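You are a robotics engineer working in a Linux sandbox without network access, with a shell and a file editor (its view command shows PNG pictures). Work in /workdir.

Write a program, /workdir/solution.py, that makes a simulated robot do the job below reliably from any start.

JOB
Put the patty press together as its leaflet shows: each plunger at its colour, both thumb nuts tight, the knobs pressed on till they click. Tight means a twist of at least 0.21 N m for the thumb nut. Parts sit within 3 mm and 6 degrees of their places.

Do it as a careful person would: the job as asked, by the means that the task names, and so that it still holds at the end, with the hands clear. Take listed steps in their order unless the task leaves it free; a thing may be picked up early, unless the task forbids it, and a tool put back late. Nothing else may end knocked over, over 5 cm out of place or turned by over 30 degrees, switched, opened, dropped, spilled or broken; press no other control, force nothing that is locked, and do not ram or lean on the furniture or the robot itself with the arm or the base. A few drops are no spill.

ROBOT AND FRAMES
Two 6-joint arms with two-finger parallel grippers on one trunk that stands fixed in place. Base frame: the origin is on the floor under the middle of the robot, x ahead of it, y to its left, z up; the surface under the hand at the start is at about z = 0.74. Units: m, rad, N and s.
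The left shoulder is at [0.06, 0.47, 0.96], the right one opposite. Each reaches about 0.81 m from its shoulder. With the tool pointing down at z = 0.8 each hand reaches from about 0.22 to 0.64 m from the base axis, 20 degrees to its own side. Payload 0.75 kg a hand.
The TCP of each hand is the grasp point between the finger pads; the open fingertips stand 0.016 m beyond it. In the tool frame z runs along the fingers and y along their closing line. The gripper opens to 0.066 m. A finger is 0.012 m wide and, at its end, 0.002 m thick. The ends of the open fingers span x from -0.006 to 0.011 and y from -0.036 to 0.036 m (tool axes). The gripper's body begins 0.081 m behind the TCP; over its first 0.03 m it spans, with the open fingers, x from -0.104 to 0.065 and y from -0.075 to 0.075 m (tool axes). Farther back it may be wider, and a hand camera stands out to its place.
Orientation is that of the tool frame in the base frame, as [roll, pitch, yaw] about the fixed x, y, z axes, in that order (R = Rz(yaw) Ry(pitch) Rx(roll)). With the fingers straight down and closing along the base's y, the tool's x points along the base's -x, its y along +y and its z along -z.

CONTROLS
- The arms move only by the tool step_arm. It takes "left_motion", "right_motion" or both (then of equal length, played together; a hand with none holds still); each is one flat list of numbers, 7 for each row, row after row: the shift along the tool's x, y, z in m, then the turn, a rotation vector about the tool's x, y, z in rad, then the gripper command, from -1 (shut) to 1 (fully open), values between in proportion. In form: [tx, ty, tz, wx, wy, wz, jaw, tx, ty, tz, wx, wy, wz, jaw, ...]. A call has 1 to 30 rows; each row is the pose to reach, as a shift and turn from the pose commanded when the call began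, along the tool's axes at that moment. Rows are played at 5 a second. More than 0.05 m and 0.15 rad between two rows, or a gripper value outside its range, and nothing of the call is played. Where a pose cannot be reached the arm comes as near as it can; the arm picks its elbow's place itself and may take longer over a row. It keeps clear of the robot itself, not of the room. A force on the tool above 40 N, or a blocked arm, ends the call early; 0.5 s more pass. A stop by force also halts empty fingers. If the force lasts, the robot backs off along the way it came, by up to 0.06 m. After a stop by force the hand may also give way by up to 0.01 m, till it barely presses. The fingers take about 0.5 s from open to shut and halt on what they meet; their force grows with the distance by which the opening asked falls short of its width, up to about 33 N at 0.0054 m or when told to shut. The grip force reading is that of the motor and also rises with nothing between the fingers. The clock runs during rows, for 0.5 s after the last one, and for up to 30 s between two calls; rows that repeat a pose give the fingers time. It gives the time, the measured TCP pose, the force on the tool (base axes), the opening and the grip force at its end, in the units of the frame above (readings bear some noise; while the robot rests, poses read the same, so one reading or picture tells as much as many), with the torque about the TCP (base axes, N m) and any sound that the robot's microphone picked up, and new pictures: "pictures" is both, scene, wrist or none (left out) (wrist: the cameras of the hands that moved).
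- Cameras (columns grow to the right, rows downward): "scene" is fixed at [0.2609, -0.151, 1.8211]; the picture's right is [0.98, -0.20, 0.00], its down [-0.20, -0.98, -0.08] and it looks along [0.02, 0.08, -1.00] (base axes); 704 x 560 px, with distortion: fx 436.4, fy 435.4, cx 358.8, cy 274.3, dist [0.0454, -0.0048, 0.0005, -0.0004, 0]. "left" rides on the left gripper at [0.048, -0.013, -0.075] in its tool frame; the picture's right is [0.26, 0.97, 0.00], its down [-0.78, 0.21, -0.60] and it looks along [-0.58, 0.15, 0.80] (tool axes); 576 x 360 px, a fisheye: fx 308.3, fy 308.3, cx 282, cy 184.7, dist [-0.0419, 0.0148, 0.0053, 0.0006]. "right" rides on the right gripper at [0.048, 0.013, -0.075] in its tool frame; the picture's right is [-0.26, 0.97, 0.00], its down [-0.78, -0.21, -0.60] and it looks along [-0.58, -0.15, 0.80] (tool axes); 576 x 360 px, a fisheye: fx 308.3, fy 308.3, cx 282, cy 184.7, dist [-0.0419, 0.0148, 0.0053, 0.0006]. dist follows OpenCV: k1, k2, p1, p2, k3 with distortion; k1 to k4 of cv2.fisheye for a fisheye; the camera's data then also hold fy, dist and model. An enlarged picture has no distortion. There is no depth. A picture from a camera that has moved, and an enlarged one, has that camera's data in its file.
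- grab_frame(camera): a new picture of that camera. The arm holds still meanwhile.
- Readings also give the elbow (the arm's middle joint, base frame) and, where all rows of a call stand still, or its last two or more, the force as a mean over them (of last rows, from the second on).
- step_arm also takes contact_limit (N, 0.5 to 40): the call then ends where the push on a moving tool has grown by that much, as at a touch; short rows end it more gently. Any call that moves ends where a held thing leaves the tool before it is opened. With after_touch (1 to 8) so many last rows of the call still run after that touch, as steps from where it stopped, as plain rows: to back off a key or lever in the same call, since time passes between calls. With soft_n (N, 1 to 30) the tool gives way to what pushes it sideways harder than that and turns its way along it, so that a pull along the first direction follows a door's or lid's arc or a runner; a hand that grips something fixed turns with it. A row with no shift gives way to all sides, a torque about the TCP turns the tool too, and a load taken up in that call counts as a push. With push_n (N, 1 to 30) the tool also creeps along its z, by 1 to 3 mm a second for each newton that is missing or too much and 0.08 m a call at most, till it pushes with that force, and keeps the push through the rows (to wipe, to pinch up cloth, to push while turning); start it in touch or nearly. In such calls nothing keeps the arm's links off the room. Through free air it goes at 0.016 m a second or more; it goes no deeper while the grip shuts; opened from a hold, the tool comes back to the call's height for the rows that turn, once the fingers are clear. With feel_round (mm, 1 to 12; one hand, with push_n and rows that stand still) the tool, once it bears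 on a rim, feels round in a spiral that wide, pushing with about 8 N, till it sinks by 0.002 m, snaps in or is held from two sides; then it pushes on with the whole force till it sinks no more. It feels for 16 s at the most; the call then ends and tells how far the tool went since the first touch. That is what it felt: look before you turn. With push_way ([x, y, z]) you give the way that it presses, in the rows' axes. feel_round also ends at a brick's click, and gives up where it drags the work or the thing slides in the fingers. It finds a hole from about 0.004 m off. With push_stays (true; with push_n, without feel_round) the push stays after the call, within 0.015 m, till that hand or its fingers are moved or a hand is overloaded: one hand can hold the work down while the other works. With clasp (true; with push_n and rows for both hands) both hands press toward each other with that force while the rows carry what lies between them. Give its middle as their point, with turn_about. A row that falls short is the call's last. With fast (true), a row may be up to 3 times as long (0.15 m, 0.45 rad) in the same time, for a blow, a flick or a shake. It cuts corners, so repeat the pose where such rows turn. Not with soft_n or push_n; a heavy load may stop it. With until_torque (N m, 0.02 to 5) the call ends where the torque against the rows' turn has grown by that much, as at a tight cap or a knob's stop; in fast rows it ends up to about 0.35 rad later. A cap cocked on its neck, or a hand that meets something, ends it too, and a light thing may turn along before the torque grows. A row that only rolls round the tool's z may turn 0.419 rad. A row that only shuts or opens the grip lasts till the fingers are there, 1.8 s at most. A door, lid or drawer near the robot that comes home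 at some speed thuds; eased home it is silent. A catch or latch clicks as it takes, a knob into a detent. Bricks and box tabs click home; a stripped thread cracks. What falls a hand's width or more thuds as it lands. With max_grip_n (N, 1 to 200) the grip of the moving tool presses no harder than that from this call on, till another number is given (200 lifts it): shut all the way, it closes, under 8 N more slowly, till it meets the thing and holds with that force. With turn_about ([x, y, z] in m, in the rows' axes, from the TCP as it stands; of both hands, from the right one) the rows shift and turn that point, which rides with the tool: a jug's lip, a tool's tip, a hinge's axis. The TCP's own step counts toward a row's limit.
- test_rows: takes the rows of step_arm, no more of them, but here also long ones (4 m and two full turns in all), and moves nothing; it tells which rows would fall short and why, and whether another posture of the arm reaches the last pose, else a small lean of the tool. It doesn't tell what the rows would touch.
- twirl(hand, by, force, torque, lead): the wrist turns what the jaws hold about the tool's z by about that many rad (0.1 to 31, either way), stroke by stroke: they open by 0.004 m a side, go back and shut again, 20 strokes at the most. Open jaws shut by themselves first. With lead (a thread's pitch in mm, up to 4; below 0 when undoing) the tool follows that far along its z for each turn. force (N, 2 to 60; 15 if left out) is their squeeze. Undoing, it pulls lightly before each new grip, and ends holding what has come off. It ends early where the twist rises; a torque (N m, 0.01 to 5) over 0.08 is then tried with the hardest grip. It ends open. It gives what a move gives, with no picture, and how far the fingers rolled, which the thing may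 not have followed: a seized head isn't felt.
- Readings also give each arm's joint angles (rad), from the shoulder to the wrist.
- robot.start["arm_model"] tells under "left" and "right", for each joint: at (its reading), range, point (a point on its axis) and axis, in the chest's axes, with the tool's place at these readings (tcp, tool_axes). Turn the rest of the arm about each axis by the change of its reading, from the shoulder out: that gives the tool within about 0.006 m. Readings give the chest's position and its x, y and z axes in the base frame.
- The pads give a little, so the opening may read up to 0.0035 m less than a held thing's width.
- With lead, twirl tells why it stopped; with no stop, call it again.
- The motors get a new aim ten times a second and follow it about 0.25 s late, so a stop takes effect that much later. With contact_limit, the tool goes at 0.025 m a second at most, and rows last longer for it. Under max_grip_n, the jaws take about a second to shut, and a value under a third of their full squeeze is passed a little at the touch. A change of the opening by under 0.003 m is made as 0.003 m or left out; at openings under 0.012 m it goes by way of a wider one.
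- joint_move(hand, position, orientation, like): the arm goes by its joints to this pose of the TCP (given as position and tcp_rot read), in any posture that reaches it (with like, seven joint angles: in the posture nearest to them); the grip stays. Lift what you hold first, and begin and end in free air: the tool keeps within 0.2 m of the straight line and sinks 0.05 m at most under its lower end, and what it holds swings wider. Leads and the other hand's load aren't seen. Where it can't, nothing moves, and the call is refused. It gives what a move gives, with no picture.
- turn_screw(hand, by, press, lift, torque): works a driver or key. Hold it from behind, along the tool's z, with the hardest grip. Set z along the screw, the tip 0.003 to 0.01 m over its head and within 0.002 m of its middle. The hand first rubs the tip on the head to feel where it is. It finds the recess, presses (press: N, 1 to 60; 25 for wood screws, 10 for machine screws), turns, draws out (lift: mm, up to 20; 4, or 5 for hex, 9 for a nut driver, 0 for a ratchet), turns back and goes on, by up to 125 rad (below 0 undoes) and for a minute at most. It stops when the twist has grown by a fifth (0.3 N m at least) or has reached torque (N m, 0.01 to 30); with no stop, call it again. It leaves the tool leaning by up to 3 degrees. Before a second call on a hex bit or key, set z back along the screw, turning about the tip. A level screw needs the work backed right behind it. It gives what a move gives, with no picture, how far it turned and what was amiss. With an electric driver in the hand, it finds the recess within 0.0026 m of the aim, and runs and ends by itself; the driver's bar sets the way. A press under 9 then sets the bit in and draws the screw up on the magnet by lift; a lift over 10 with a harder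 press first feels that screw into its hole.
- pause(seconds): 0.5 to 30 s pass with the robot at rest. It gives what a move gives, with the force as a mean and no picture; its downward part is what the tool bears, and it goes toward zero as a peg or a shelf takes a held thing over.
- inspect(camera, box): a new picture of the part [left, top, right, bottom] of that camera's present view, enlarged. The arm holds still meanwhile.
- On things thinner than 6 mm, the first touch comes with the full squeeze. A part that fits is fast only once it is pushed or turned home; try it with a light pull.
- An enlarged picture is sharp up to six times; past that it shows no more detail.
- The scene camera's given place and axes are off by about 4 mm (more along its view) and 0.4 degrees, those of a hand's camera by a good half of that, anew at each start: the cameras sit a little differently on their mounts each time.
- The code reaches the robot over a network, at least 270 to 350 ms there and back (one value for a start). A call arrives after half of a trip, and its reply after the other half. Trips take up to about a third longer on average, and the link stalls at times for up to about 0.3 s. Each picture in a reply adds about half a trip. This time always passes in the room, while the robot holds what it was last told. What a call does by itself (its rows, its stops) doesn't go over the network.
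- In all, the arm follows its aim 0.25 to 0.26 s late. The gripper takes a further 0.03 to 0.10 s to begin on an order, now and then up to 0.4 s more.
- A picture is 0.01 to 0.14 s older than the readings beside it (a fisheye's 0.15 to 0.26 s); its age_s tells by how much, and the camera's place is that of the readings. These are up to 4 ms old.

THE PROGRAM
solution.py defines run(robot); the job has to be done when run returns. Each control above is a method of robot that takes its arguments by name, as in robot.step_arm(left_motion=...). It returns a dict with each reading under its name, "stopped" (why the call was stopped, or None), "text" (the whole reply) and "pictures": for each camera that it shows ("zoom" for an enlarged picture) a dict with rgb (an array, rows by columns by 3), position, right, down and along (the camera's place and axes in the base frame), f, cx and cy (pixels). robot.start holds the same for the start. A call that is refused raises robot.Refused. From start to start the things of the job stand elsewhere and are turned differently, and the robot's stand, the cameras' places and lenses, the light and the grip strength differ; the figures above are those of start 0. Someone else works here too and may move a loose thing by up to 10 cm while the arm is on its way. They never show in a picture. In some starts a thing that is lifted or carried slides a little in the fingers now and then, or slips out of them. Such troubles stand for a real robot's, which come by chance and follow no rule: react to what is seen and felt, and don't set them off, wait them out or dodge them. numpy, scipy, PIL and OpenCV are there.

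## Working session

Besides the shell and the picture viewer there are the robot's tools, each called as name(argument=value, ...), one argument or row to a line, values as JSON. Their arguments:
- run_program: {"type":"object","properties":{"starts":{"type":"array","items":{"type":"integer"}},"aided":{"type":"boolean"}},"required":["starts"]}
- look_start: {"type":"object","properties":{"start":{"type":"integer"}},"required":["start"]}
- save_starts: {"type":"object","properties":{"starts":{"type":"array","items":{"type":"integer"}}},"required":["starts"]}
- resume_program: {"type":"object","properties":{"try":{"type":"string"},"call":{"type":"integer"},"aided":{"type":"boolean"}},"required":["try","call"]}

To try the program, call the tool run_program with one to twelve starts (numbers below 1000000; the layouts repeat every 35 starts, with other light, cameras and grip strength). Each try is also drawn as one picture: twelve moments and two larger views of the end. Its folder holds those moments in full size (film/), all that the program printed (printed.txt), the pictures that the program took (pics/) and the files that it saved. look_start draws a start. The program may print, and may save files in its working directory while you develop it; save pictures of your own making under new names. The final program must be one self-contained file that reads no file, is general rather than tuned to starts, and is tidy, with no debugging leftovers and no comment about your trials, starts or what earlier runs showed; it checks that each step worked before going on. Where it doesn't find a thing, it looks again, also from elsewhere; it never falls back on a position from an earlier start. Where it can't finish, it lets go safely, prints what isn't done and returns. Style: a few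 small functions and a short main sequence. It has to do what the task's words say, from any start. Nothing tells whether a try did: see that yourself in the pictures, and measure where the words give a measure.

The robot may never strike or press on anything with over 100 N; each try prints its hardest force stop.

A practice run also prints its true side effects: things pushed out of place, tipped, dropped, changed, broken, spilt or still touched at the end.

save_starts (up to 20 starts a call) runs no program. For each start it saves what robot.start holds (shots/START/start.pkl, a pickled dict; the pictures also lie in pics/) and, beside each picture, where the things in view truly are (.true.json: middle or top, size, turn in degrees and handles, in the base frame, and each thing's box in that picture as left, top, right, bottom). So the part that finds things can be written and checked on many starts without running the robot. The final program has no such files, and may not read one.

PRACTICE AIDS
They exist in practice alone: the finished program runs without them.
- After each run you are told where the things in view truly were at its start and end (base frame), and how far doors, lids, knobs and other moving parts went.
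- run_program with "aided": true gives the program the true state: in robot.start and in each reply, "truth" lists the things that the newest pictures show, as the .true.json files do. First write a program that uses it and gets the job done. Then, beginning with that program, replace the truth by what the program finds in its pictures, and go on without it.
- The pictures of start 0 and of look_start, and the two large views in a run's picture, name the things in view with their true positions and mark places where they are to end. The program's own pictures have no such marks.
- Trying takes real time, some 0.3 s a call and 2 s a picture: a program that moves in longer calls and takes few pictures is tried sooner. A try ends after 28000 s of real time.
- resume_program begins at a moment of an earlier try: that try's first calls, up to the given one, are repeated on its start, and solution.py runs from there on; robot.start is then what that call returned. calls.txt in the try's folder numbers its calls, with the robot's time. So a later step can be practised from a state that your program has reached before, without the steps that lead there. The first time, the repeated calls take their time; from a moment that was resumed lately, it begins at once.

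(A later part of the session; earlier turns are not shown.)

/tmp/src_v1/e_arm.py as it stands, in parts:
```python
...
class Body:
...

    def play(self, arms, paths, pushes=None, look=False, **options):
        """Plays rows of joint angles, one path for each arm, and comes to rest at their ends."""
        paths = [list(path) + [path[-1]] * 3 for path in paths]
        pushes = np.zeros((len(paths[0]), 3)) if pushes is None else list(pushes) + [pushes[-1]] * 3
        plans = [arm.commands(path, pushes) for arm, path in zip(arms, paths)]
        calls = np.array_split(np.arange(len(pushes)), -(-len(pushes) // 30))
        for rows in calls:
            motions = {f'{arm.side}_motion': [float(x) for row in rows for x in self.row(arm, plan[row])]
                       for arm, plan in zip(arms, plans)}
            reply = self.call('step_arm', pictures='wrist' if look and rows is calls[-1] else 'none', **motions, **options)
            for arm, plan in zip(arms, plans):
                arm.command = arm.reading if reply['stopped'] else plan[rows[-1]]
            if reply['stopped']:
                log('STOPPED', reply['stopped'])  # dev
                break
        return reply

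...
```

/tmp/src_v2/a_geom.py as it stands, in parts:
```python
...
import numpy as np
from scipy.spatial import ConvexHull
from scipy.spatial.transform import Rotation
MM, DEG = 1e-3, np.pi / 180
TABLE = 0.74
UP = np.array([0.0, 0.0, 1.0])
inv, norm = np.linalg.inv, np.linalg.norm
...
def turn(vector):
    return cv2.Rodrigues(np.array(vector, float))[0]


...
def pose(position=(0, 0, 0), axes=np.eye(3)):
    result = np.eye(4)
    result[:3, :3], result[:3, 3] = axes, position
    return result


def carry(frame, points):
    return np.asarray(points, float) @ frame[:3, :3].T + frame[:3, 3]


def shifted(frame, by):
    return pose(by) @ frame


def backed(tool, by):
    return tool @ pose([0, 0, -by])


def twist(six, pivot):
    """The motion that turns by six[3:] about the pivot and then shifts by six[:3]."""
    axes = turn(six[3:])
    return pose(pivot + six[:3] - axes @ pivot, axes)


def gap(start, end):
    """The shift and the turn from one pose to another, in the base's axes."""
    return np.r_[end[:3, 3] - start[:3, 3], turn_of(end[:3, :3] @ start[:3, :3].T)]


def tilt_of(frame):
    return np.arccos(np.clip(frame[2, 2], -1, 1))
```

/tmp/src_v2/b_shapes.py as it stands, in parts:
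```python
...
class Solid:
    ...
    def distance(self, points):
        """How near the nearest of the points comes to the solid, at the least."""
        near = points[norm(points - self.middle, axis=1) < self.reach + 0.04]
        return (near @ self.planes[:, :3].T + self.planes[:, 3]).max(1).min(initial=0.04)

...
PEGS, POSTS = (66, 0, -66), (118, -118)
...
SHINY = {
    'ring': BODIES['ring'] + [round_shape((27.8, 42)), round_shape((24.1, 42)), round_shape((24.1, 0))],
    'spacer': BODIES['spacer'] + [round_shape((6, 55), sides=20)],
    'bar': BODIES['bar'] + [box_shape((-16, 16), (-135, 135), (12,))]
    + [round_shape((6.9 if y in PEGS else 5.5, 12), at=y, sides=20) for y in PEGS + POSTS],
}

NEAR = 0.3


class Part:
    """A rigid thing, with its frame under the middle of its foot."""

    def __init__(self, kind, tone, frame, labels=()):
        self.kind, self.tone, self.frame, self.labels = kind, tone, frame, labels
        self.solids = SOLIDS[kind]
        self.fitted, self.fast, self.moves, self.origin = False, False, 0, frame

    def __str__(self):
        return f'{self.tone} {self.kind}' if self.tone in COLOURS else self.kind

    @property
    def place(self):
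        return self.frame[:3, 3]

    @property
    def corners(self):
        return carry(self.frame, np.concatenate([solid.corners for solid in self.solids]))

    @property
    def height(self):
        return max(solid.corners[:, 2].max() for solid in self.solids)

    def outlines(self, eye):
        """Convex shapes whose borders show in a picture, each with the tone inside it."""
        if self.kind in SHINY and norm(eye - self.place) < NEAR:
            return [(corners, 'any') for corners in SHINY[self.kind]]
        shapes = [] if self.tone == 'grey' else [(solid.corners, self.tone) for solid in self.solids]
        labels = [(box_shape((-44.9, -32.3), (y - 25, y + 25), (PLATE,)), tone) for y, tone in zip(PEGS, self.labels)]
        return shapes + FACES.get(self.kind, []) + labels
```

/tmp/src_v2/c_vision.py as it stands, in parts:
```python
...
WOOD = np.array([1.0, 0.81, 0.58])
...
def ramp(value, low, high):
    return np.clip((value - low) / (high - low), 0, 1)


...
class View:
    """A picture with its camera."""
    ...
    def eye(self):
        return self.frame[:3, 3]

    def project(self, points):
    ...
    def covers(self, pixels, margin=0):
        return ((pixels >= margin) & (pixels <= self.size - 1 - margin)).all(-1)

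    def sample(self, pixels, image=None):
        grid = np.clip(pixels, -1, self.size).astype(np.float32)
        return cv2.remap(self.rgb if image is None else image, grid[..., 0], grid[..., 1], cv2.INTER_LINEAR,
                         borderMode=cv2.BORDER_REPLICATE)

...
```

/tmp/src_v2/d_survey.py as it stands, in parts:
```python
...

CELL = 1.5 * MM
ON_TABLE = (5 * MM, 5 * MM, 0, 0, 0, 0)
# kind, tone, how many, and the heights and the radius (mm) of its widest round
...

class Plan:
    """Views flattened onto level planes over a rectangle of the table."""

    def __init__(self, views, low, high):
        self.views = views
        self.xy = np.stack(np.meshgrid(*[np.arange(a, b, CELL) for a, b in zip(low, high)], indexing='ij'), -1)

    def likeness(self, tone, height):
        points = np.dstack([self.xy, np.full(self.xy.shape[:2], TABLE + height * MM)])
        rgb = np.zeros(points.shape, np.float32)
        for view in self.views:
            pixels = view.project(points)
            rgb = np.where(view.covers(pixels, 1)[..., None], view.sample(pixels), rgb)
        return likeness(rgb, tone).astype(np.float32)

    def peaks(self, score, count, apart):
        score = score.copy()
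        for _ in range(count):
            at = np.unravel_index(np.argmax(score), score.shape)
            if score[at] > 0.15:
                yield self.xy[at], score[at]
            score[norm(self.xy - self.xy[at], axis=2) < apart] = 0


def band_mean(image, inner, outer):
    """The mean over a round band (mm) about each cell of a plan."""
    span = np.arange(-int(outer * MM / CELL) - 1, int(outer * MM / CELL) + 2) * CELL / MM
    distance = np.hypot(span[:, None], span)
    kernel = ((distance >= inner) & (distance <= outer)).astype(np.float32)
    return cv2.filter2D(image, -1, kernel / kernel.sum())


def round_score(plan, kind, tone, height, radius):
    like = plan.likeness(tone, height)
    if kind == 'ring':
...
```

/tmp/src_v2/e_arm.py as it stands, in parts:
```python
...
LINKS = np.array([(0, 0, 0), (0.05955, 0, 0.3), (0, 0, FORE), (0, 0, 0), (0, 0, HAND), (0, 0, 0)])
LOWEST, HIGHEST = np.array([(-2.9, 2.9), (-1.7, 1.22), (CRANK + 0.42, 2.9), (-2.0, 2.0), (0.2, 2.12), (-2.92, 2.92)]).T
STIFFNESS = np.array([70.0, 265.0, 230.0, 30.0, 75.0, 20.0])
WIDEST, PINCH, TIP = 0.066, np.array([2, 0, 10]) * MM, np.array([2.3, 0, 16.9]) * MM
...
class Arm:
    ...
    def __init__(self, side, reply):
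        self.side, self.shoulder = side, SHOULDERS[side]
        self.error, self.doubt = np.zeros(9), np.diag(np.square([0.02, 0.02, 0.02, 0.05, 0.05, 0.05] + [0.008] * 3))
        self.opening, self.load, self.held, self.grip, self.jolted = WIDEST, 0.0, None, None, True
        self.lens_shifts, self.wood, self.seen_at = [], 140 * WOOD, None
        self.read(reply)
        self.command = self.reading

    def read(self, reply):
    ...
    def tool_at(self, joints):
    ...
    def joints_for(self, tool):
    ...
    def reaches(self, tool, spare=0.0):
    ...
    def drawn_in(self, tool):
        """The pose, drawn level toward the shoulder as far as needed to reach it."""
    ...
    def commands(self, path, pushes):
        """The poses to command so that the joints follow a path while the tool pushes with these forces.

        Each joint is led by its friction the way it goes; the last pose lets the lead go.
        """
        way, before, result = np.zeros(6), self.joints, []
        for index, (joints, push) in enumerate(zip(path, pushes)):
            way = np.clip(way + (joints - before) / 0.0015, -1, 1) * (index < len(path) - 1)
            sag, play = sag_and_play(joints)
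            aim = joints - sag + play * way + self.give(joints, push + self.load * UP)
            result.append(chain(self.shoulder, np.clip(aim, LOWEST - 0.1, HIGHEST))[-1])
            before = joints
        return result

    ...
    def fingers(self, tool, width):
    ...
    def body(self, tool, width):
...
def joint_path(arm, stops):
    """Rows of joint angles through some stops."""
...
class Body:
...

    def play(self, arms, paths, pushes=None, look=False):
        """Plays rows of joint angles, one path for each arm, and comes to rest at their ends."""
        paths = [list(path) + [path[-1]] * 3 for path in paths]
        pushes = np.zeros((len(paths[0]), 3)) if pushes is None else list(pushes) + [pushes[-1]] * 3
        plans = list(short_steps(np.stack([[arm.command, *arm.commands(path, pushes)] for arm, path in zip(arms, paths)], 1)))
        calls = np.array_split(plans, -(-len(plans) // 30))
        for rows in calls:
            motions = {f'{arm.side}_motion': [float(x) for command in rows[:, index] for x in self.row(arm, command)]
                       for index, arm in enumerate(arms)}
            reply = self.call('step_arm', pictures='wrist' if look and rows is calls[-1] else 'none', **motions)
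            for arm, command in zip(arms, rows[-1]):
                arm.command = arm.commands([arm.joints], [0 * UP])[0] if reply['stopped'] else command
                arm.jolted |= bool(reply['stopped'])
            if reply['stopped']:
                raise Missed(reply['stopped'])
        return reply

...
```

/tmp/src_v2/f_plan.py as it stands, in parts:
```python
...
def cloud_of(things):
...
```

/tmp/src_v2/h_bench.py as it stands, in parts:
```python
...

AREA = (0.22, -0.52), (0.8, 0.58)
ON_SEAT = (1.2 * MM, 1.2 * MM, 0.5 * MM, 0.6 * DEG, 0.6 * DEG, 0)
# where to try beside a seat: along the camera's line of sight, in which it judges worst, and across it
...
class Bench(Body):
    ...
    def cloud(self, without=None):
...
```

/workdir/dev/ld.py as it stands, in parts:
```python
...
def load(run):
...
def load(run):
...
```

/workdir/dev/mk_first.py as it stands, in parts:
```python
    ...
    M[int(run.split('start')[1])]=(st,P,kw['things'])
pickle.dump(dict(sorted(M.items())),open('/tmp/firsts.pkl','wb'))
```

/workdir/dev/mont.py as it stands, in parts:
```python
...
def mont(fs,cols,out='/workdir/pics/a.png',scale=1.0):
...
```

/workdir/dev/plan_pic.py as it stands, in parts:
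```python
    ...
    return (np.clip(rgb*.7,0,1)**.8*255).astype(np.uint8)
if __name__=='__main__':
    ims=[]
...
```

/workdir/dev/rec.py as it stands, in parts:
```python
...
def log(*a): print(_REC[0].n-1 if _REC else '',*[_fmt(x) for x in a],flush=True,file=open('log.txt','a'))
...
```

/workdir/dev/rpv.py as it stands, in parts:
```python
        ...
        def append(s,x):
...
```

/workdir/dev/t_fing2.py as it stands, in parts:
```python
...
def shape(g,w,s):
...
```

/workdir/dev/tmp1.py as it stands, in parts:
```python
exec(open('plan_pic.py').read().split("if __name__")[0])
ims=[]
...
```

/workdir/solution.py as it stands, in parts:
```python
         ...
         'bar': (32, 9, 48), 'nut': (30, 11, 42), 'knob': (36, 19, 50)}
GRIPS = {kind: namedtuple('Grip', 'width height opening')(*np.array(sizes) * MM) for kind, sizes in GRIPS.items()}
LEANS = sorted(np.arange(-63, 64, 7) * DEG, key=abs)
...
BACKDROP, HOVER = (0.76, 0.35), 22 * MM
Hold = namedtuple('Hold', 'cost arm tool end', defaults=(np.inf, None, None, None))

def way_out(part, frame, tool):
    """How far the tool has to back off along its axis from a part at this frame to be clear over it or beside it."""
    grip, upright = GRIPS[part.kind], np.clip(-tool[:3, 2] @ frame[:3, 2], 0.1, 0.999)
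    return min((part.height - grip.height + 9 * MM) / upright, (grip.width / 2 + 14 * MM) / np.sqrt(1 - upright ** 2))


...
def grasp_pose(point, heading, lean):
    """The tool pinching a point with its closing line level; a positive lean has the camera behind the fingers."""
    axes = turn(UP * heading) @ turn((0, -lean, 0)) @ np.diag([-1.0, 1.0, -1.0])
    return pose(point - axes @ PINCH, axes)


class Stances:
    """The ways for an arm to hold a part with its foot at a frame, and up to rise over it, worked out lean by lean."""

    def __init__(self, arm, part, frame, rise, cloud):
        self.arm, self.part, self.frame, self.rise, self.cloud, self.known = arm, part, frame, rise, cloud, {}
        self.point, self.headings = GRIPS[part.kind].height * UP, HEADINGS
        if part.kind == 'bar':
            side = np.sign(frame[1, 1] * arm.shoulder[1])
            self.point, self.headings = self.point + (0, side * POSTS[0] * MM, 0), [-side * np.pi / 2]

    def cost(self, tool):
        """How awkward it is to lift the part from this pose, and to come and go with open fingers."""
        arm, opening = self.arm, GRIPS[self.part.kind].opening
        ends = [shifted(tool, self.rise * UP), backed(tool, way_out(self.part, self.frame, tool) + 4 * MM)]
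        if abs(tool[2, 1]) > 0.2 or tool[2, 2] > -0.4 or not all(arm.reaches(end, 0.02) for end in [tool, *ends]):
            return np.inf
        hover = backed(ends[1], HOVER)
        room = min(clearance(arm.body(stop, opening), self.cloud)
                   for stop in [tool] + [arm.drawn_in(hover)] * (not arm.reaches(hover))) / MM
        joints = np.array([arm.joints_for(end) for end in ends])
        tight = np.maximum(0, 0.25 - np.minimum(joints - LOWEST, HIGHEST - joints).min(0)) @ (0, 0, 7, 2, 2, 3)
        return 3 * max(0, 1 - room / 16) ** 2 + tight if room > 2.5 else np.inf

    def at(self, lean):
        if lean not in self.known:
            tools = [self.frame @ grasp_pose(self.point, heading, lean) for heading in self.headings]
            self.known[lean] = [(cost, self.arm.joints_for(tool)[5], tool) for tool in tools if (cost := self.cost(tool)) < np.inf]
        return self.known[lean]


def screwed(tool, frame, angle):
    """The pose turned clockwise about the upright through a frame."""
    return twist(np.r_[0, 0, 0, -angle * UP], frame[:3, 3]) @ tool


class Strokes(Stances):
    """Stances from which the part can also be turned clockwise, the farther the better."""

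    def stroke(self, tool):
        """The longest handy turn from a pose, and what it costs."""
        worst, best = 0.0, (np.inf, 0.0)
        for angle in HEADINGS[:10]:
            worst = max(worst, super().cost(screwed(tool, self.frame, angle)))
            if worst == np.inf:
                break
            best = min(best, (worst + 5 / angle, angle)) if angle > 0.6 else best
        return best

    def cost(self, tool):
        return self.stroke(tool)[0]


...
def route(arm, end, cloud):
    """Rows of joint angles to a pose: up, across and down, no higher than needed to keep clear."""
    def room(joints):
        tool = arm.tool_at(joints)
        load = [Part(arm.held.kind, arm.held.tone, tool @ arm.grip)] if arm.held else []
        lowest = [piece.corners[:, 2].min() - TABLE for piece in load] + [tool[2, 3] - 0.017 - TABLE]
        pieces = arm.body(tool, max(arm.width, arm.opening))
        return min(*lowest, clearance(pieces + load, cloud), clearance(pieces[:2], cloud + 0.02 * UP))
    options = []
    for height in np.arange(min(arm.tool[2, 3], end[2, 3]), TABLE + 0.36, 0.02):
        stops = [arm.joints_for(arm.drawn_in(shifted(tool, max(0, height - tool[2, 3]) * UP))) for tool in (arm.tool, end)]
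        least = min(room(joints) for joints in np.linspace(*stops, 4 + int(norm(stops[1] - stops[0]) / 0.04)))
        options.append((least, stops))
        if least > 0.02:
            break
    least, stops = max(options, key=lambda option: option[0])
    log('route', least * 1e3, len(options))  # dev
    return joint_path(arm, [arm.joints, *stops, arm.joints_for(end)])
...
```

View /workdir/pics/a.png

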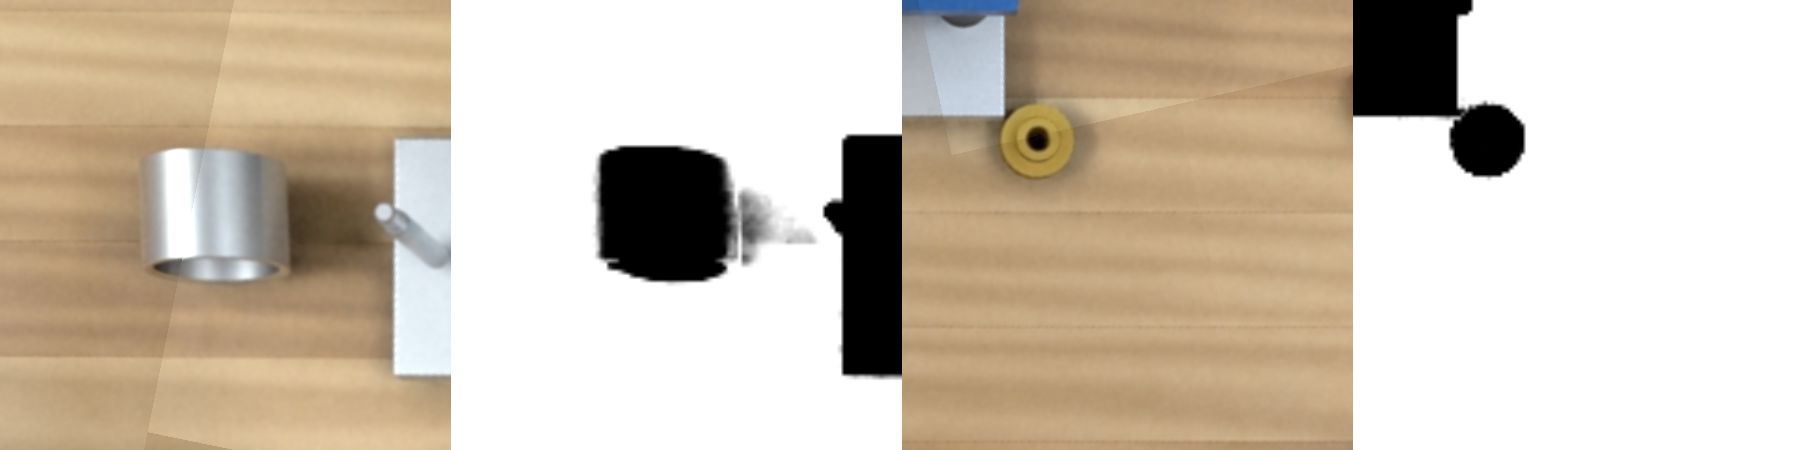

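```bash
cd /workdir; python - <<'E'
import re
def sub(f,a,b,n=1):
    s=open(f).read(); assert a in s,(f,a); open(f,'w').write(s.replace(a,b,n))
f='src/b_shapes.py'
sub(f,"""

NEAR = 0.3

""","""NEAR = 0.3
# the tilts (degrees) other than upright at which a part can rest
RESTS = {'disc': (90, 180), 'ring': (90,), 'plunger': (102,), 'spacer': (90,), 'bar': (), 'nut': (90, 180), 'knob': (65, 90, 180)}

""")
sub(f,"""    def outlines(self, eye):""","""    @property
    def lying(self):
        return abs(self.frame[2, 2]) < 0.8

    def at(self, frame):
        return Part(self.kind, self.tone, frame)

    def resting(self, tilt, yaw, spot):
        \"\"\"The part as it would rest at a tilt (degrees), with its middle over a spot.\"\"\"
        part = self.at(pose(axes=turn(UP * yaw) @ turn((0, tilt * DEG, 0))) @ pose(-self.height / 2 * UP))
        return self.at(shifted(part.frame, spot - min(part.place[2], part.corners[:, 2].min()) * UP))

    def outlines(self, eye):""")
sub(f,"if self.kind in SHINY and norm(eye - self.place) < NEAR:","if self.kind in SHINY and (norm(eye - self.place) < NEAR or self.lying and self.tone == 'grey'):")

f='src/d_survey.py'
s=open(f).read()
a=s.index('class Plan:'); b=s.index('    def peaks(')
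s=s[:a]+'''class Plan:
    """Views from one place, flattened onto level planes over the working area."""

    xy = np.stack(np.meshgrid(*[np.arange(low, high, CELL) for low, high in zip(*AREA)], indexing='ij'), -1)

    def __init__(self, views):
        self.views, self.eye, self.levels = views, views[0].eye, {}

    def likeness(self, tone, height):
        if height not in self.levels:
            points = np.dstack([self.xy, np.full(self.xy.shape[:2], TABLE + height * MM)])
            rgb = self.levels[height] = np.zeros(points.shape, np.float32)
            for view in self.views:
                pixels = view.project(points)
                np.copyto(rgb, view.sample(pixels), where=view.covers(pixels, 1)[..., None])
        return likeness(self.levels[height], tone).astype(np.float32)

    def along_sight(self, points, level):
        """Where the lines of sight through some points meet a level."""
        return self.eye + (points - self.eye) * (level - self.eye[2]) / (points[..., 2:] - self.eye[2])

    def patch(self, hulls):
        """The cells within the convex outlines of some sets of points."""
        mask = np.zeros(self.xy.shape[:2], np.uint8)
        for points in hulls:
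            cells = np.round((points[:, :2] - self.xy[0, 0]) / CELL).astype(np.int32)
            cv2.fillConvexPoly(mask, cv2.convexHull(cells[:, ::-1].copy()), 1)
        return mask > 0

    def hidden_by(self, things):
        return grown(self.patch(self.along_sight(carry(thing.frame, solid.corners), TABLE)
                                for thing in things for solid in thing.solids), 3)

'''+s[b:]
s=s.replace("CELL = 1.5 * MM\n","AREA, CELL = ((0.2, -0.55), (0.86, 0.68)), 1.5 * MM\n")
s=s.replace('''def band_mean(image''','''def grown(mask, by):
    """The mask grown by so many mm, or shrunk."""
    if by < 0:
        return ~grown(~mask, -by)
    return distance_transform_edt(~mask, CELL / MM) <= by if mask.any() else mask


def band_mean(image''')
s+='''

def find_foreign(plan, things):
    """The cells of the table that other people's things cover."""
    wood = grown(grown(plan.likeness('wood', 0) > 0.5, -3), 3)
    table = plan.patch([plan.xy[grown(wood, -12)]])
    return grown(grown(binary_fill_holes(grown(table, 12) & ~wood & ~plan.hidden_by(things)), -12), 12)


def foreign_cloud(mask):
    """Points on the skin of foreign things, which are taken to be the taller the wider they are."""
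    inward, xy = distance_transform_edt(mask, CELL)[::4, ::4], Plan.xy[::4, ::4]
    top = np.clip(3 * inward, 75 * MM, 0.3)
    layers = [(inward > 0) & (level <= top) & ((level > top - 15 * MM) | (inward < 7 * MM)) for level in LEVELS]
    return np.concatenate([np.c_[xy[layer], np.full(layer.sum(), TABLE + level)] for level, layer in zip(LEVELS, layers)])
'''
s=s.replace("ON_TABLE = (5","LEVELS = np.arange(14, 300, 15) * MM\nON_TABLE = (5")
open(f,'w').write(s)
sub('src/a_geom.py',"from scipy.spatial import ConvexHull","from scipy.ndimage import binary_fill_holes, distance_transform_edt\nfrom scipy.spatial import ConvexHull")
sub('src/h_bench.py',"AREA = (0.22, -0.52), (0.8, 0.58)\n","")
E
cd dev; cat > t_foreign.py <<'E'
exec(open('plan_pic.py').read().split("if __name__")[0])
import time
M=pickle.load(open('/tmp/firsts.pkl','rb')); ims=[]; out={}
for k,(st,P,ts) in M.items():
    if len(sys.argv)>1 and str(k) not in sys.argv[1:]: continue
    V=[View(p) for p in P]; plan=Plan(V); things=[Part(*t[:4]) for t in ts]; t=time.time()
    m=find_foreign(plan,things); c=foreign_cloud(m); print(k,len(c),len(cloud_of(things)),'%.1f'%(time.time()-t),end='; ')
    out[k]=(st,[t[:4] for t in ts],m,plan.xy[::12, ::12][band_mean(plan.likeness('wood', 0), 0, 45)[::12, ::12] > 0.85])
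    im=(np.clip(plan.levels[0]*.7,0,1)**.8*255).astype(np.uint8)
    cv2.drawContours(im,cv2.findContours(m.astype(np.uint8),cv2.RETR_LIST,cv2.CHAIN_APPROX_NONE)[0],-1,(255,0,255),3)
    im=cv2.resize(np.ascontiguousarray(im[::-1,::-1]),None,fx=.55,fy=.55,interpolation=cv2.INTER_AREA); cv2.putText(im,str(k),(400,230),0,.6,(255,255,255),2); ims.append(im)
if len(sys.argv)==1: pickle.dump(out,open('/tmp/maps3.pkl','wb'))
mont(ims,4)
E
export OMP_NUM_THREADS=1; python t_foreign.py
```

```text
0 4042 6134 0.3; 1 4248 6134 0.3; 2 4622 6134 0.3; 3 3245 6134 0.3; 4 3319 6134 0.3; 5 5239 6134 0.4; 6 4612 6134 0.3; 7 3064 6134 0.3; 8 4654 6134 0.3; 9 4765 6134 0.4; 10 4693 6134 0.4; 11 3854 6134 0.3; 12 4216 6134 0.4; 13 3801 6134 0.4; 14 3464 6134 0.4; 15 3819 6134 0.4; 16 4813 6134 0.4; 17 4700 6134 0.4; 18 2957 6134 0.4; 19 3949 6134 0.4; 
```

View /workdir/pics/a.png

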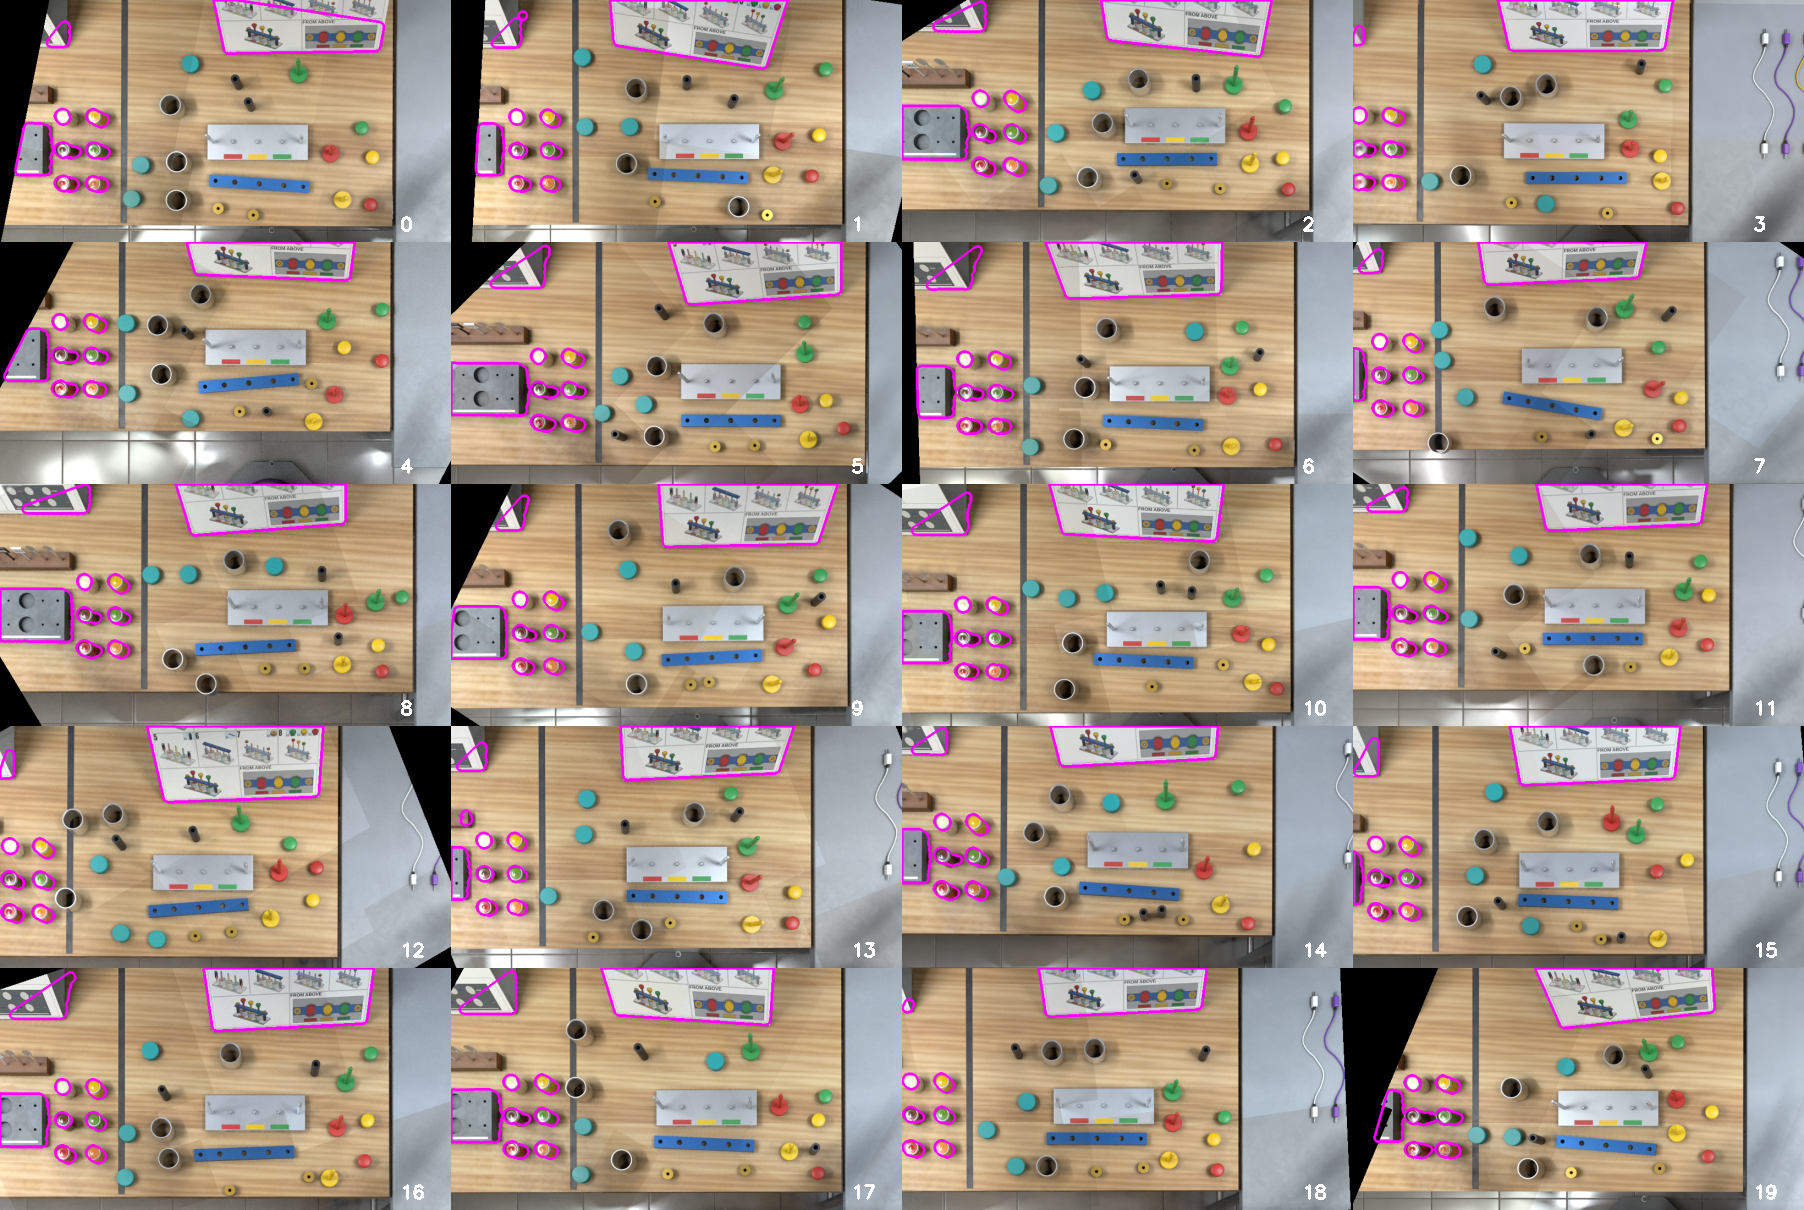

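```bash
cd /workdir; cat > src/f_plan.py <<'E'
# ---------------------------------------------------------------- planning grasps and routes

# kind: its width across the grip, the grip's height over its foot and the opening to come and go with (mm)
GRIPS = {'disc': (47, 10.5, 62), 'ring': (56, 29, 66), 'plunger': (12, 50, 30), 'spacer': (23, 41, 37),
         'bar': (32, 9, 48), 'nut': (30, 11, 42), 'knob': (36, 19, 50)}
GRIPS = {kind: namedtuple('Grip', 'width height opening')(*np.array(sizes) * MM) for kind, sizes in GRIPS.items()}
LEANS, HEADINGS = np.arange(-176, 181, 4) * DEG, np.arange(36) * 10 * DEG
HOVER = 22 * MM
Hold = namedtuple('Hold', 'cost arm tool end', defaults=(np.inf, None, None, None))


def way_out(part, frame, tool):
    """How far the tool has to back off along its axis from a part at this frame to be clear over it or beside it."""
    along, height = -tool[:3, 2] @ frame[:3, 2], carry(inv(frame) @ tool, PINCH)[2]
    beyond, along = part.height - height if along > 0 else height, np.clip(abs(along), 0.1, 0.999)
    return min((beyond + 9 * MM) / along, (GRIPS[part.kind].width / 2 + 14 * MM) / np.sqrt(1 - along ** 2))


def cloud_of(things):
    return np.concatenate([carry(thing.frame, solid.skin) for thing in things for solid in thing.solids])


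def clearance(pieces, cloud):
    """How near some moving pieces come to the cloud's points beside them, or the hand to the table."""
    nearest = 0.04
    for piece in pieces:
        corners = piece.corners
        low, high = corners.min(0), corners.max(0)
        near = cloud[cloud[:, 2] > low[2] - (piece.kind != 'finger') * 0.04]
        for way in (0, 1):
            near = near[(near[:, way] > low[way] - 0.04) & (near[:, way] < high[way] + 0.04)]
        near = carry(inv(piece.frame), near)
        nearest = min(nearest, *(solid.distance(near) for solid in piece.solids), low[2] - TABLE + (piece.kind != 'hand'))
    return nearest


def grasp_pose(point, heading, lean):
    """The tool pinching a point with its closing line level; a positive lean has the camera behind the fingers."""
    axes = turn(UP * heading) @ turn((0, -lean, 0)) @ np.diag([-1.0, 1.0, -1.0])
    return pose(point - axes @ PINCH, axes)


class Stances:
    """The ways for an arm to hold a part with its foot at a frame, and up to rise over it, worked out lean by lean.

    Leans count from the part's own axis. Poses like the shunned ones, in which something went wrong, cost more.
    """

    def __init__(self, arm, part, frame, cloud, rise=15 * MM):
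        self.arm, self.part, self.frame, self.rise, self.cloud, self.known = arm, part, frame, rise, cloud, {}
        self.point = UP * (part.height - GRIPS['disc'].height if part.frame[2, 2] < -0.8 else GRIPS[part.kind].height)
        lying = part.at(frame).lying
        ahead = (UP if lying else frame[:3, 3] - arm.shoulder) @ frame[:3, :3]
        self.headings = np.arctan2(ahead[1], ahead[0]) - HEADINGS[::18 if lying else 1]
        if part.kind == 'bar':
            side = np.sign(frame[1, 1] * arm.shoulder[1])
            self.point, self.headings = self.point + (0, side * POSTS[0] * MM, 0), [-side * np.pi / 2]

    def price(self, lean):
        """What a lean costs: it should be slight, and leave the part's foot in the camera's view."""
        slant, foot = abs(abs(lean) - tilt_of(self.frame)), abs(self.point[2] * np.sin(lean) - 3 * MM)
        return (slant / (35 * DEG)) ** 2 + 0.15 * (lean < 0) + 1.5 * ramp(foot, 0.022, 0.04) if slant < 66 * DEG else np.inf

    def cost(self, tool):
        """How awkward it is to come and go with open fingers, and to grip and lift the part in this pose."""
        arm, (width, _, opening), room = self.arm, GRIPS[self.part.kind], np.inf
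        raised, out = shifted(tool, self.rise * UP), backed(tool, way_out(self.part, self.frame, tool) + 4 * MM)
        if not all(arm.reaches(stop, 0.02) for stop in (tool, raised, out)):
            return np.inf
        for stop, apart in ((tool, opening), (tool, width), (raised, width), (arm.drawn_in(backed(out, HOVER)), opening)):
            room = min(room, clearance(arm.body(stop, apart), self.cloud) / MM)
            if room < 2.5:
                return np.inf
        joints = np.array([arm.joints_for(stop) for stop in (raised, out)])
        tight = np.maximum(0, 0.25 - np.minimum(joints - LOWEST, HIGHEST - joints).min(0)) @ (0, 0, 7, 2, 2, 3)
        shunned = sum(norm(gap(tool, other) * np.repeat((50, 4), 3)) < 1 for other in arm.shunned)
        return 3 * max(0, 1 - room / 16) ** 2 + tight + shunned

    def costs(self, tools):
        return [self.cost(tool) for tool in tools]

    def at(self, lean):
        if lean not in self.known:
            tools = [self.frame @ grasp_pose(self.point, heading, lean) for heading in self.headings]
            self.known[lean] = [(cost, self.arm.joints_for(tool)[5], tool)
                                for cost, tool in zip(self.costs(tools), tools) if cost < np.inf]
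        return self.known[lean]


def screwed(tool, frame, angle):
    """The pose turned clockwise about the upright through a frame."""
    return twist(np.r_[0, 0, 0, -angle * UP], frame[:3, 3]) @ tool


def best_stroke(costs):
    """The cost and the angle of the handiest turn from the first of some poses that follow each other clockwise."""
    return min(zip(np.maximum.accumulate(costs)[5:14] + 5 / HEADINGS[5:14], HEADINGS[5:14]))


class Strokes(Stances):
    """Stances from which the part can also be turned clockwise, the farther the better."""

    def costs(self, tools):
        costs = super().costs(tools)
        return [best_stroke(np.roll(costs, -index))[0] for index in range(len(tools))]


def best_hold(start, end):
    """The best way for one arm to take a part from one stance to another."""
    best = Hold()
    for price, lean in sorted((start.price(lean) + end.price(lean), lean) for lean in LEANS):
        if price < best.cost and start.at(lean):
            for (cost, roll, tool), (end_cost, end_roll, end_tool) in product(start.at(lean), end.at(lean)):
                total = price + cost + end_cost + abs(roll - end_roll) * (0.1 + abs(np.sin(lean)))
                if total < best.cost:
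                    best = Hold(total, start.arm, tool, end_tool)
    return best


def route(arm, end, cloud):
    """Rows of joint angles to a pose: up, across and down, no higher than needed to keep clear."""
    def room(joints):
        tool = arm.tool_at(joints)
        load = [arm.held.at(tool @ arm.grip)] if arm.held else []
        lowest = [piece.corners[:, 2].min() - TABLE for piece in load] + [tool[2, 3] - 0.017 - TABLE]
        pieces = arm.body(tool, max(arm.width, arm.opening))
        return min(*lowest, clearance(pieces + load, cloud), clearance(pieces[:2], cloud + 0.02 * UP))
    options = []
    for height in np.arange(min(arm.tool[2, 3], end[2, 3]), TABLE + 0.36, 0.02):
        stops = [arm.joints_for(arm.drawn_in(shifted(tool, max(0, height - tool[2, 3]) * UP))) for tool in (arm.tool, end)]
        least = min(room(joints) for joints in np.linspace(*stops, 4 + int(norm(stops[1] - stops[0]) / 0.04)))
        options.append((least, stops))
        if least > 0.02:
            break
    least, stops = max(options, key=lambda option: option[0])
    log('route', least * 1e3, len(options))  # dev
    return joint_path(arm, [arm.joints, *stops, arm.joints_for(end)])
E
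python - <<'E'
def sub(f,a,b,n=1):
    s=open(f).read(); assert a in s,(f,a); open(f,'w').write(s.replace(a,b,n))
f='src/e_arm.py'
sub(f,"(-1.7, 1.22)","(-1.7, 1.24)")
sub(f,"np.clip(aim, LOWEST - 0.1, HIGHEST)","np.clip(aim, LOWEST - 0.1, HIGHEST - 0.02)")
sub(f,"self.lens_shifts, self.wood, self.seen_at = [], 140 * WOOD, None","self.lens_shifts, self.wood, self.seen_at, self.shunned = [], 140 * WOOD, None, []")
sub(f,"def play(self, arms, paths, pushes=None, look=False):","def play(self, arms, paths, pushes=None, look=False, **options):")
sub(f,"else 'none', **motions)","else 'none', **motions, **options)")
E
grep -n "height" src/b_shapes.py | head; cat dev/ld.py; cat dev/mont.py
```

```text
4:    """The corners of a convex turned shape, from (radius, height) pairs."""
108:    def height(self):
120:        part = self.at(pose(axes=turn(UP * yaw) @ turn((0, tilt * DEG, 0))) @ pose(-self.height / 2 * UP))
import pickle,sys,numpy as np
np.set_printoptions(suppress=True,linewidth=200,precision=4)
def load(run):
    import glob
    f=open(glob.glob(f'/workdir/runs/{run}*/log.pkl')[0],'rb'); out=[]
    while True:
        try: out.append(pickle.load(f))
        except Exception: return out
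DATA=['006_start1']+['007_start%d'%k for k in (2,3,4,5,7,8,11,12)]
def load(run):
    import glob
    g=glob.glob(f'/workdir/runs/{run}/log.pkl') or glob.glob(f'/workdir/runs/{run}*/log.pkl')
    f=open(g[0],'rb'); out=[]
    while True:
        try: out.append(pickle.load(f))
        except Exception: return out
import sys,glob
from PIL import Image
def mont(fs,cols,out='/workdir/pics/a.png',scale=1.0):
    ims=[Image.open(f).convert('RGB') if isinstance(f,str) else Image.fromarray(f) for f in fs]
    ims=[i.resize((int(i.width*scale),int(i.height*scale)),Image.LANCZOS) if scale!=1 else i for i in ims]
    w=max(i.width for i in ims); h=max(i.height for i in ims)
    o=Image.new('RGB',(cols*w,((len(ims)+cols-1)//cols)*h))
    for k,i in enumerate(ims): o.paste(i,((k%cols)*w,(k//cols)*h))
    o.save(out)
if __name__=='__main__':
    mont(sys.argv[3:],int(sys.argv[1]),scale=float(sys.argv[2]))
```

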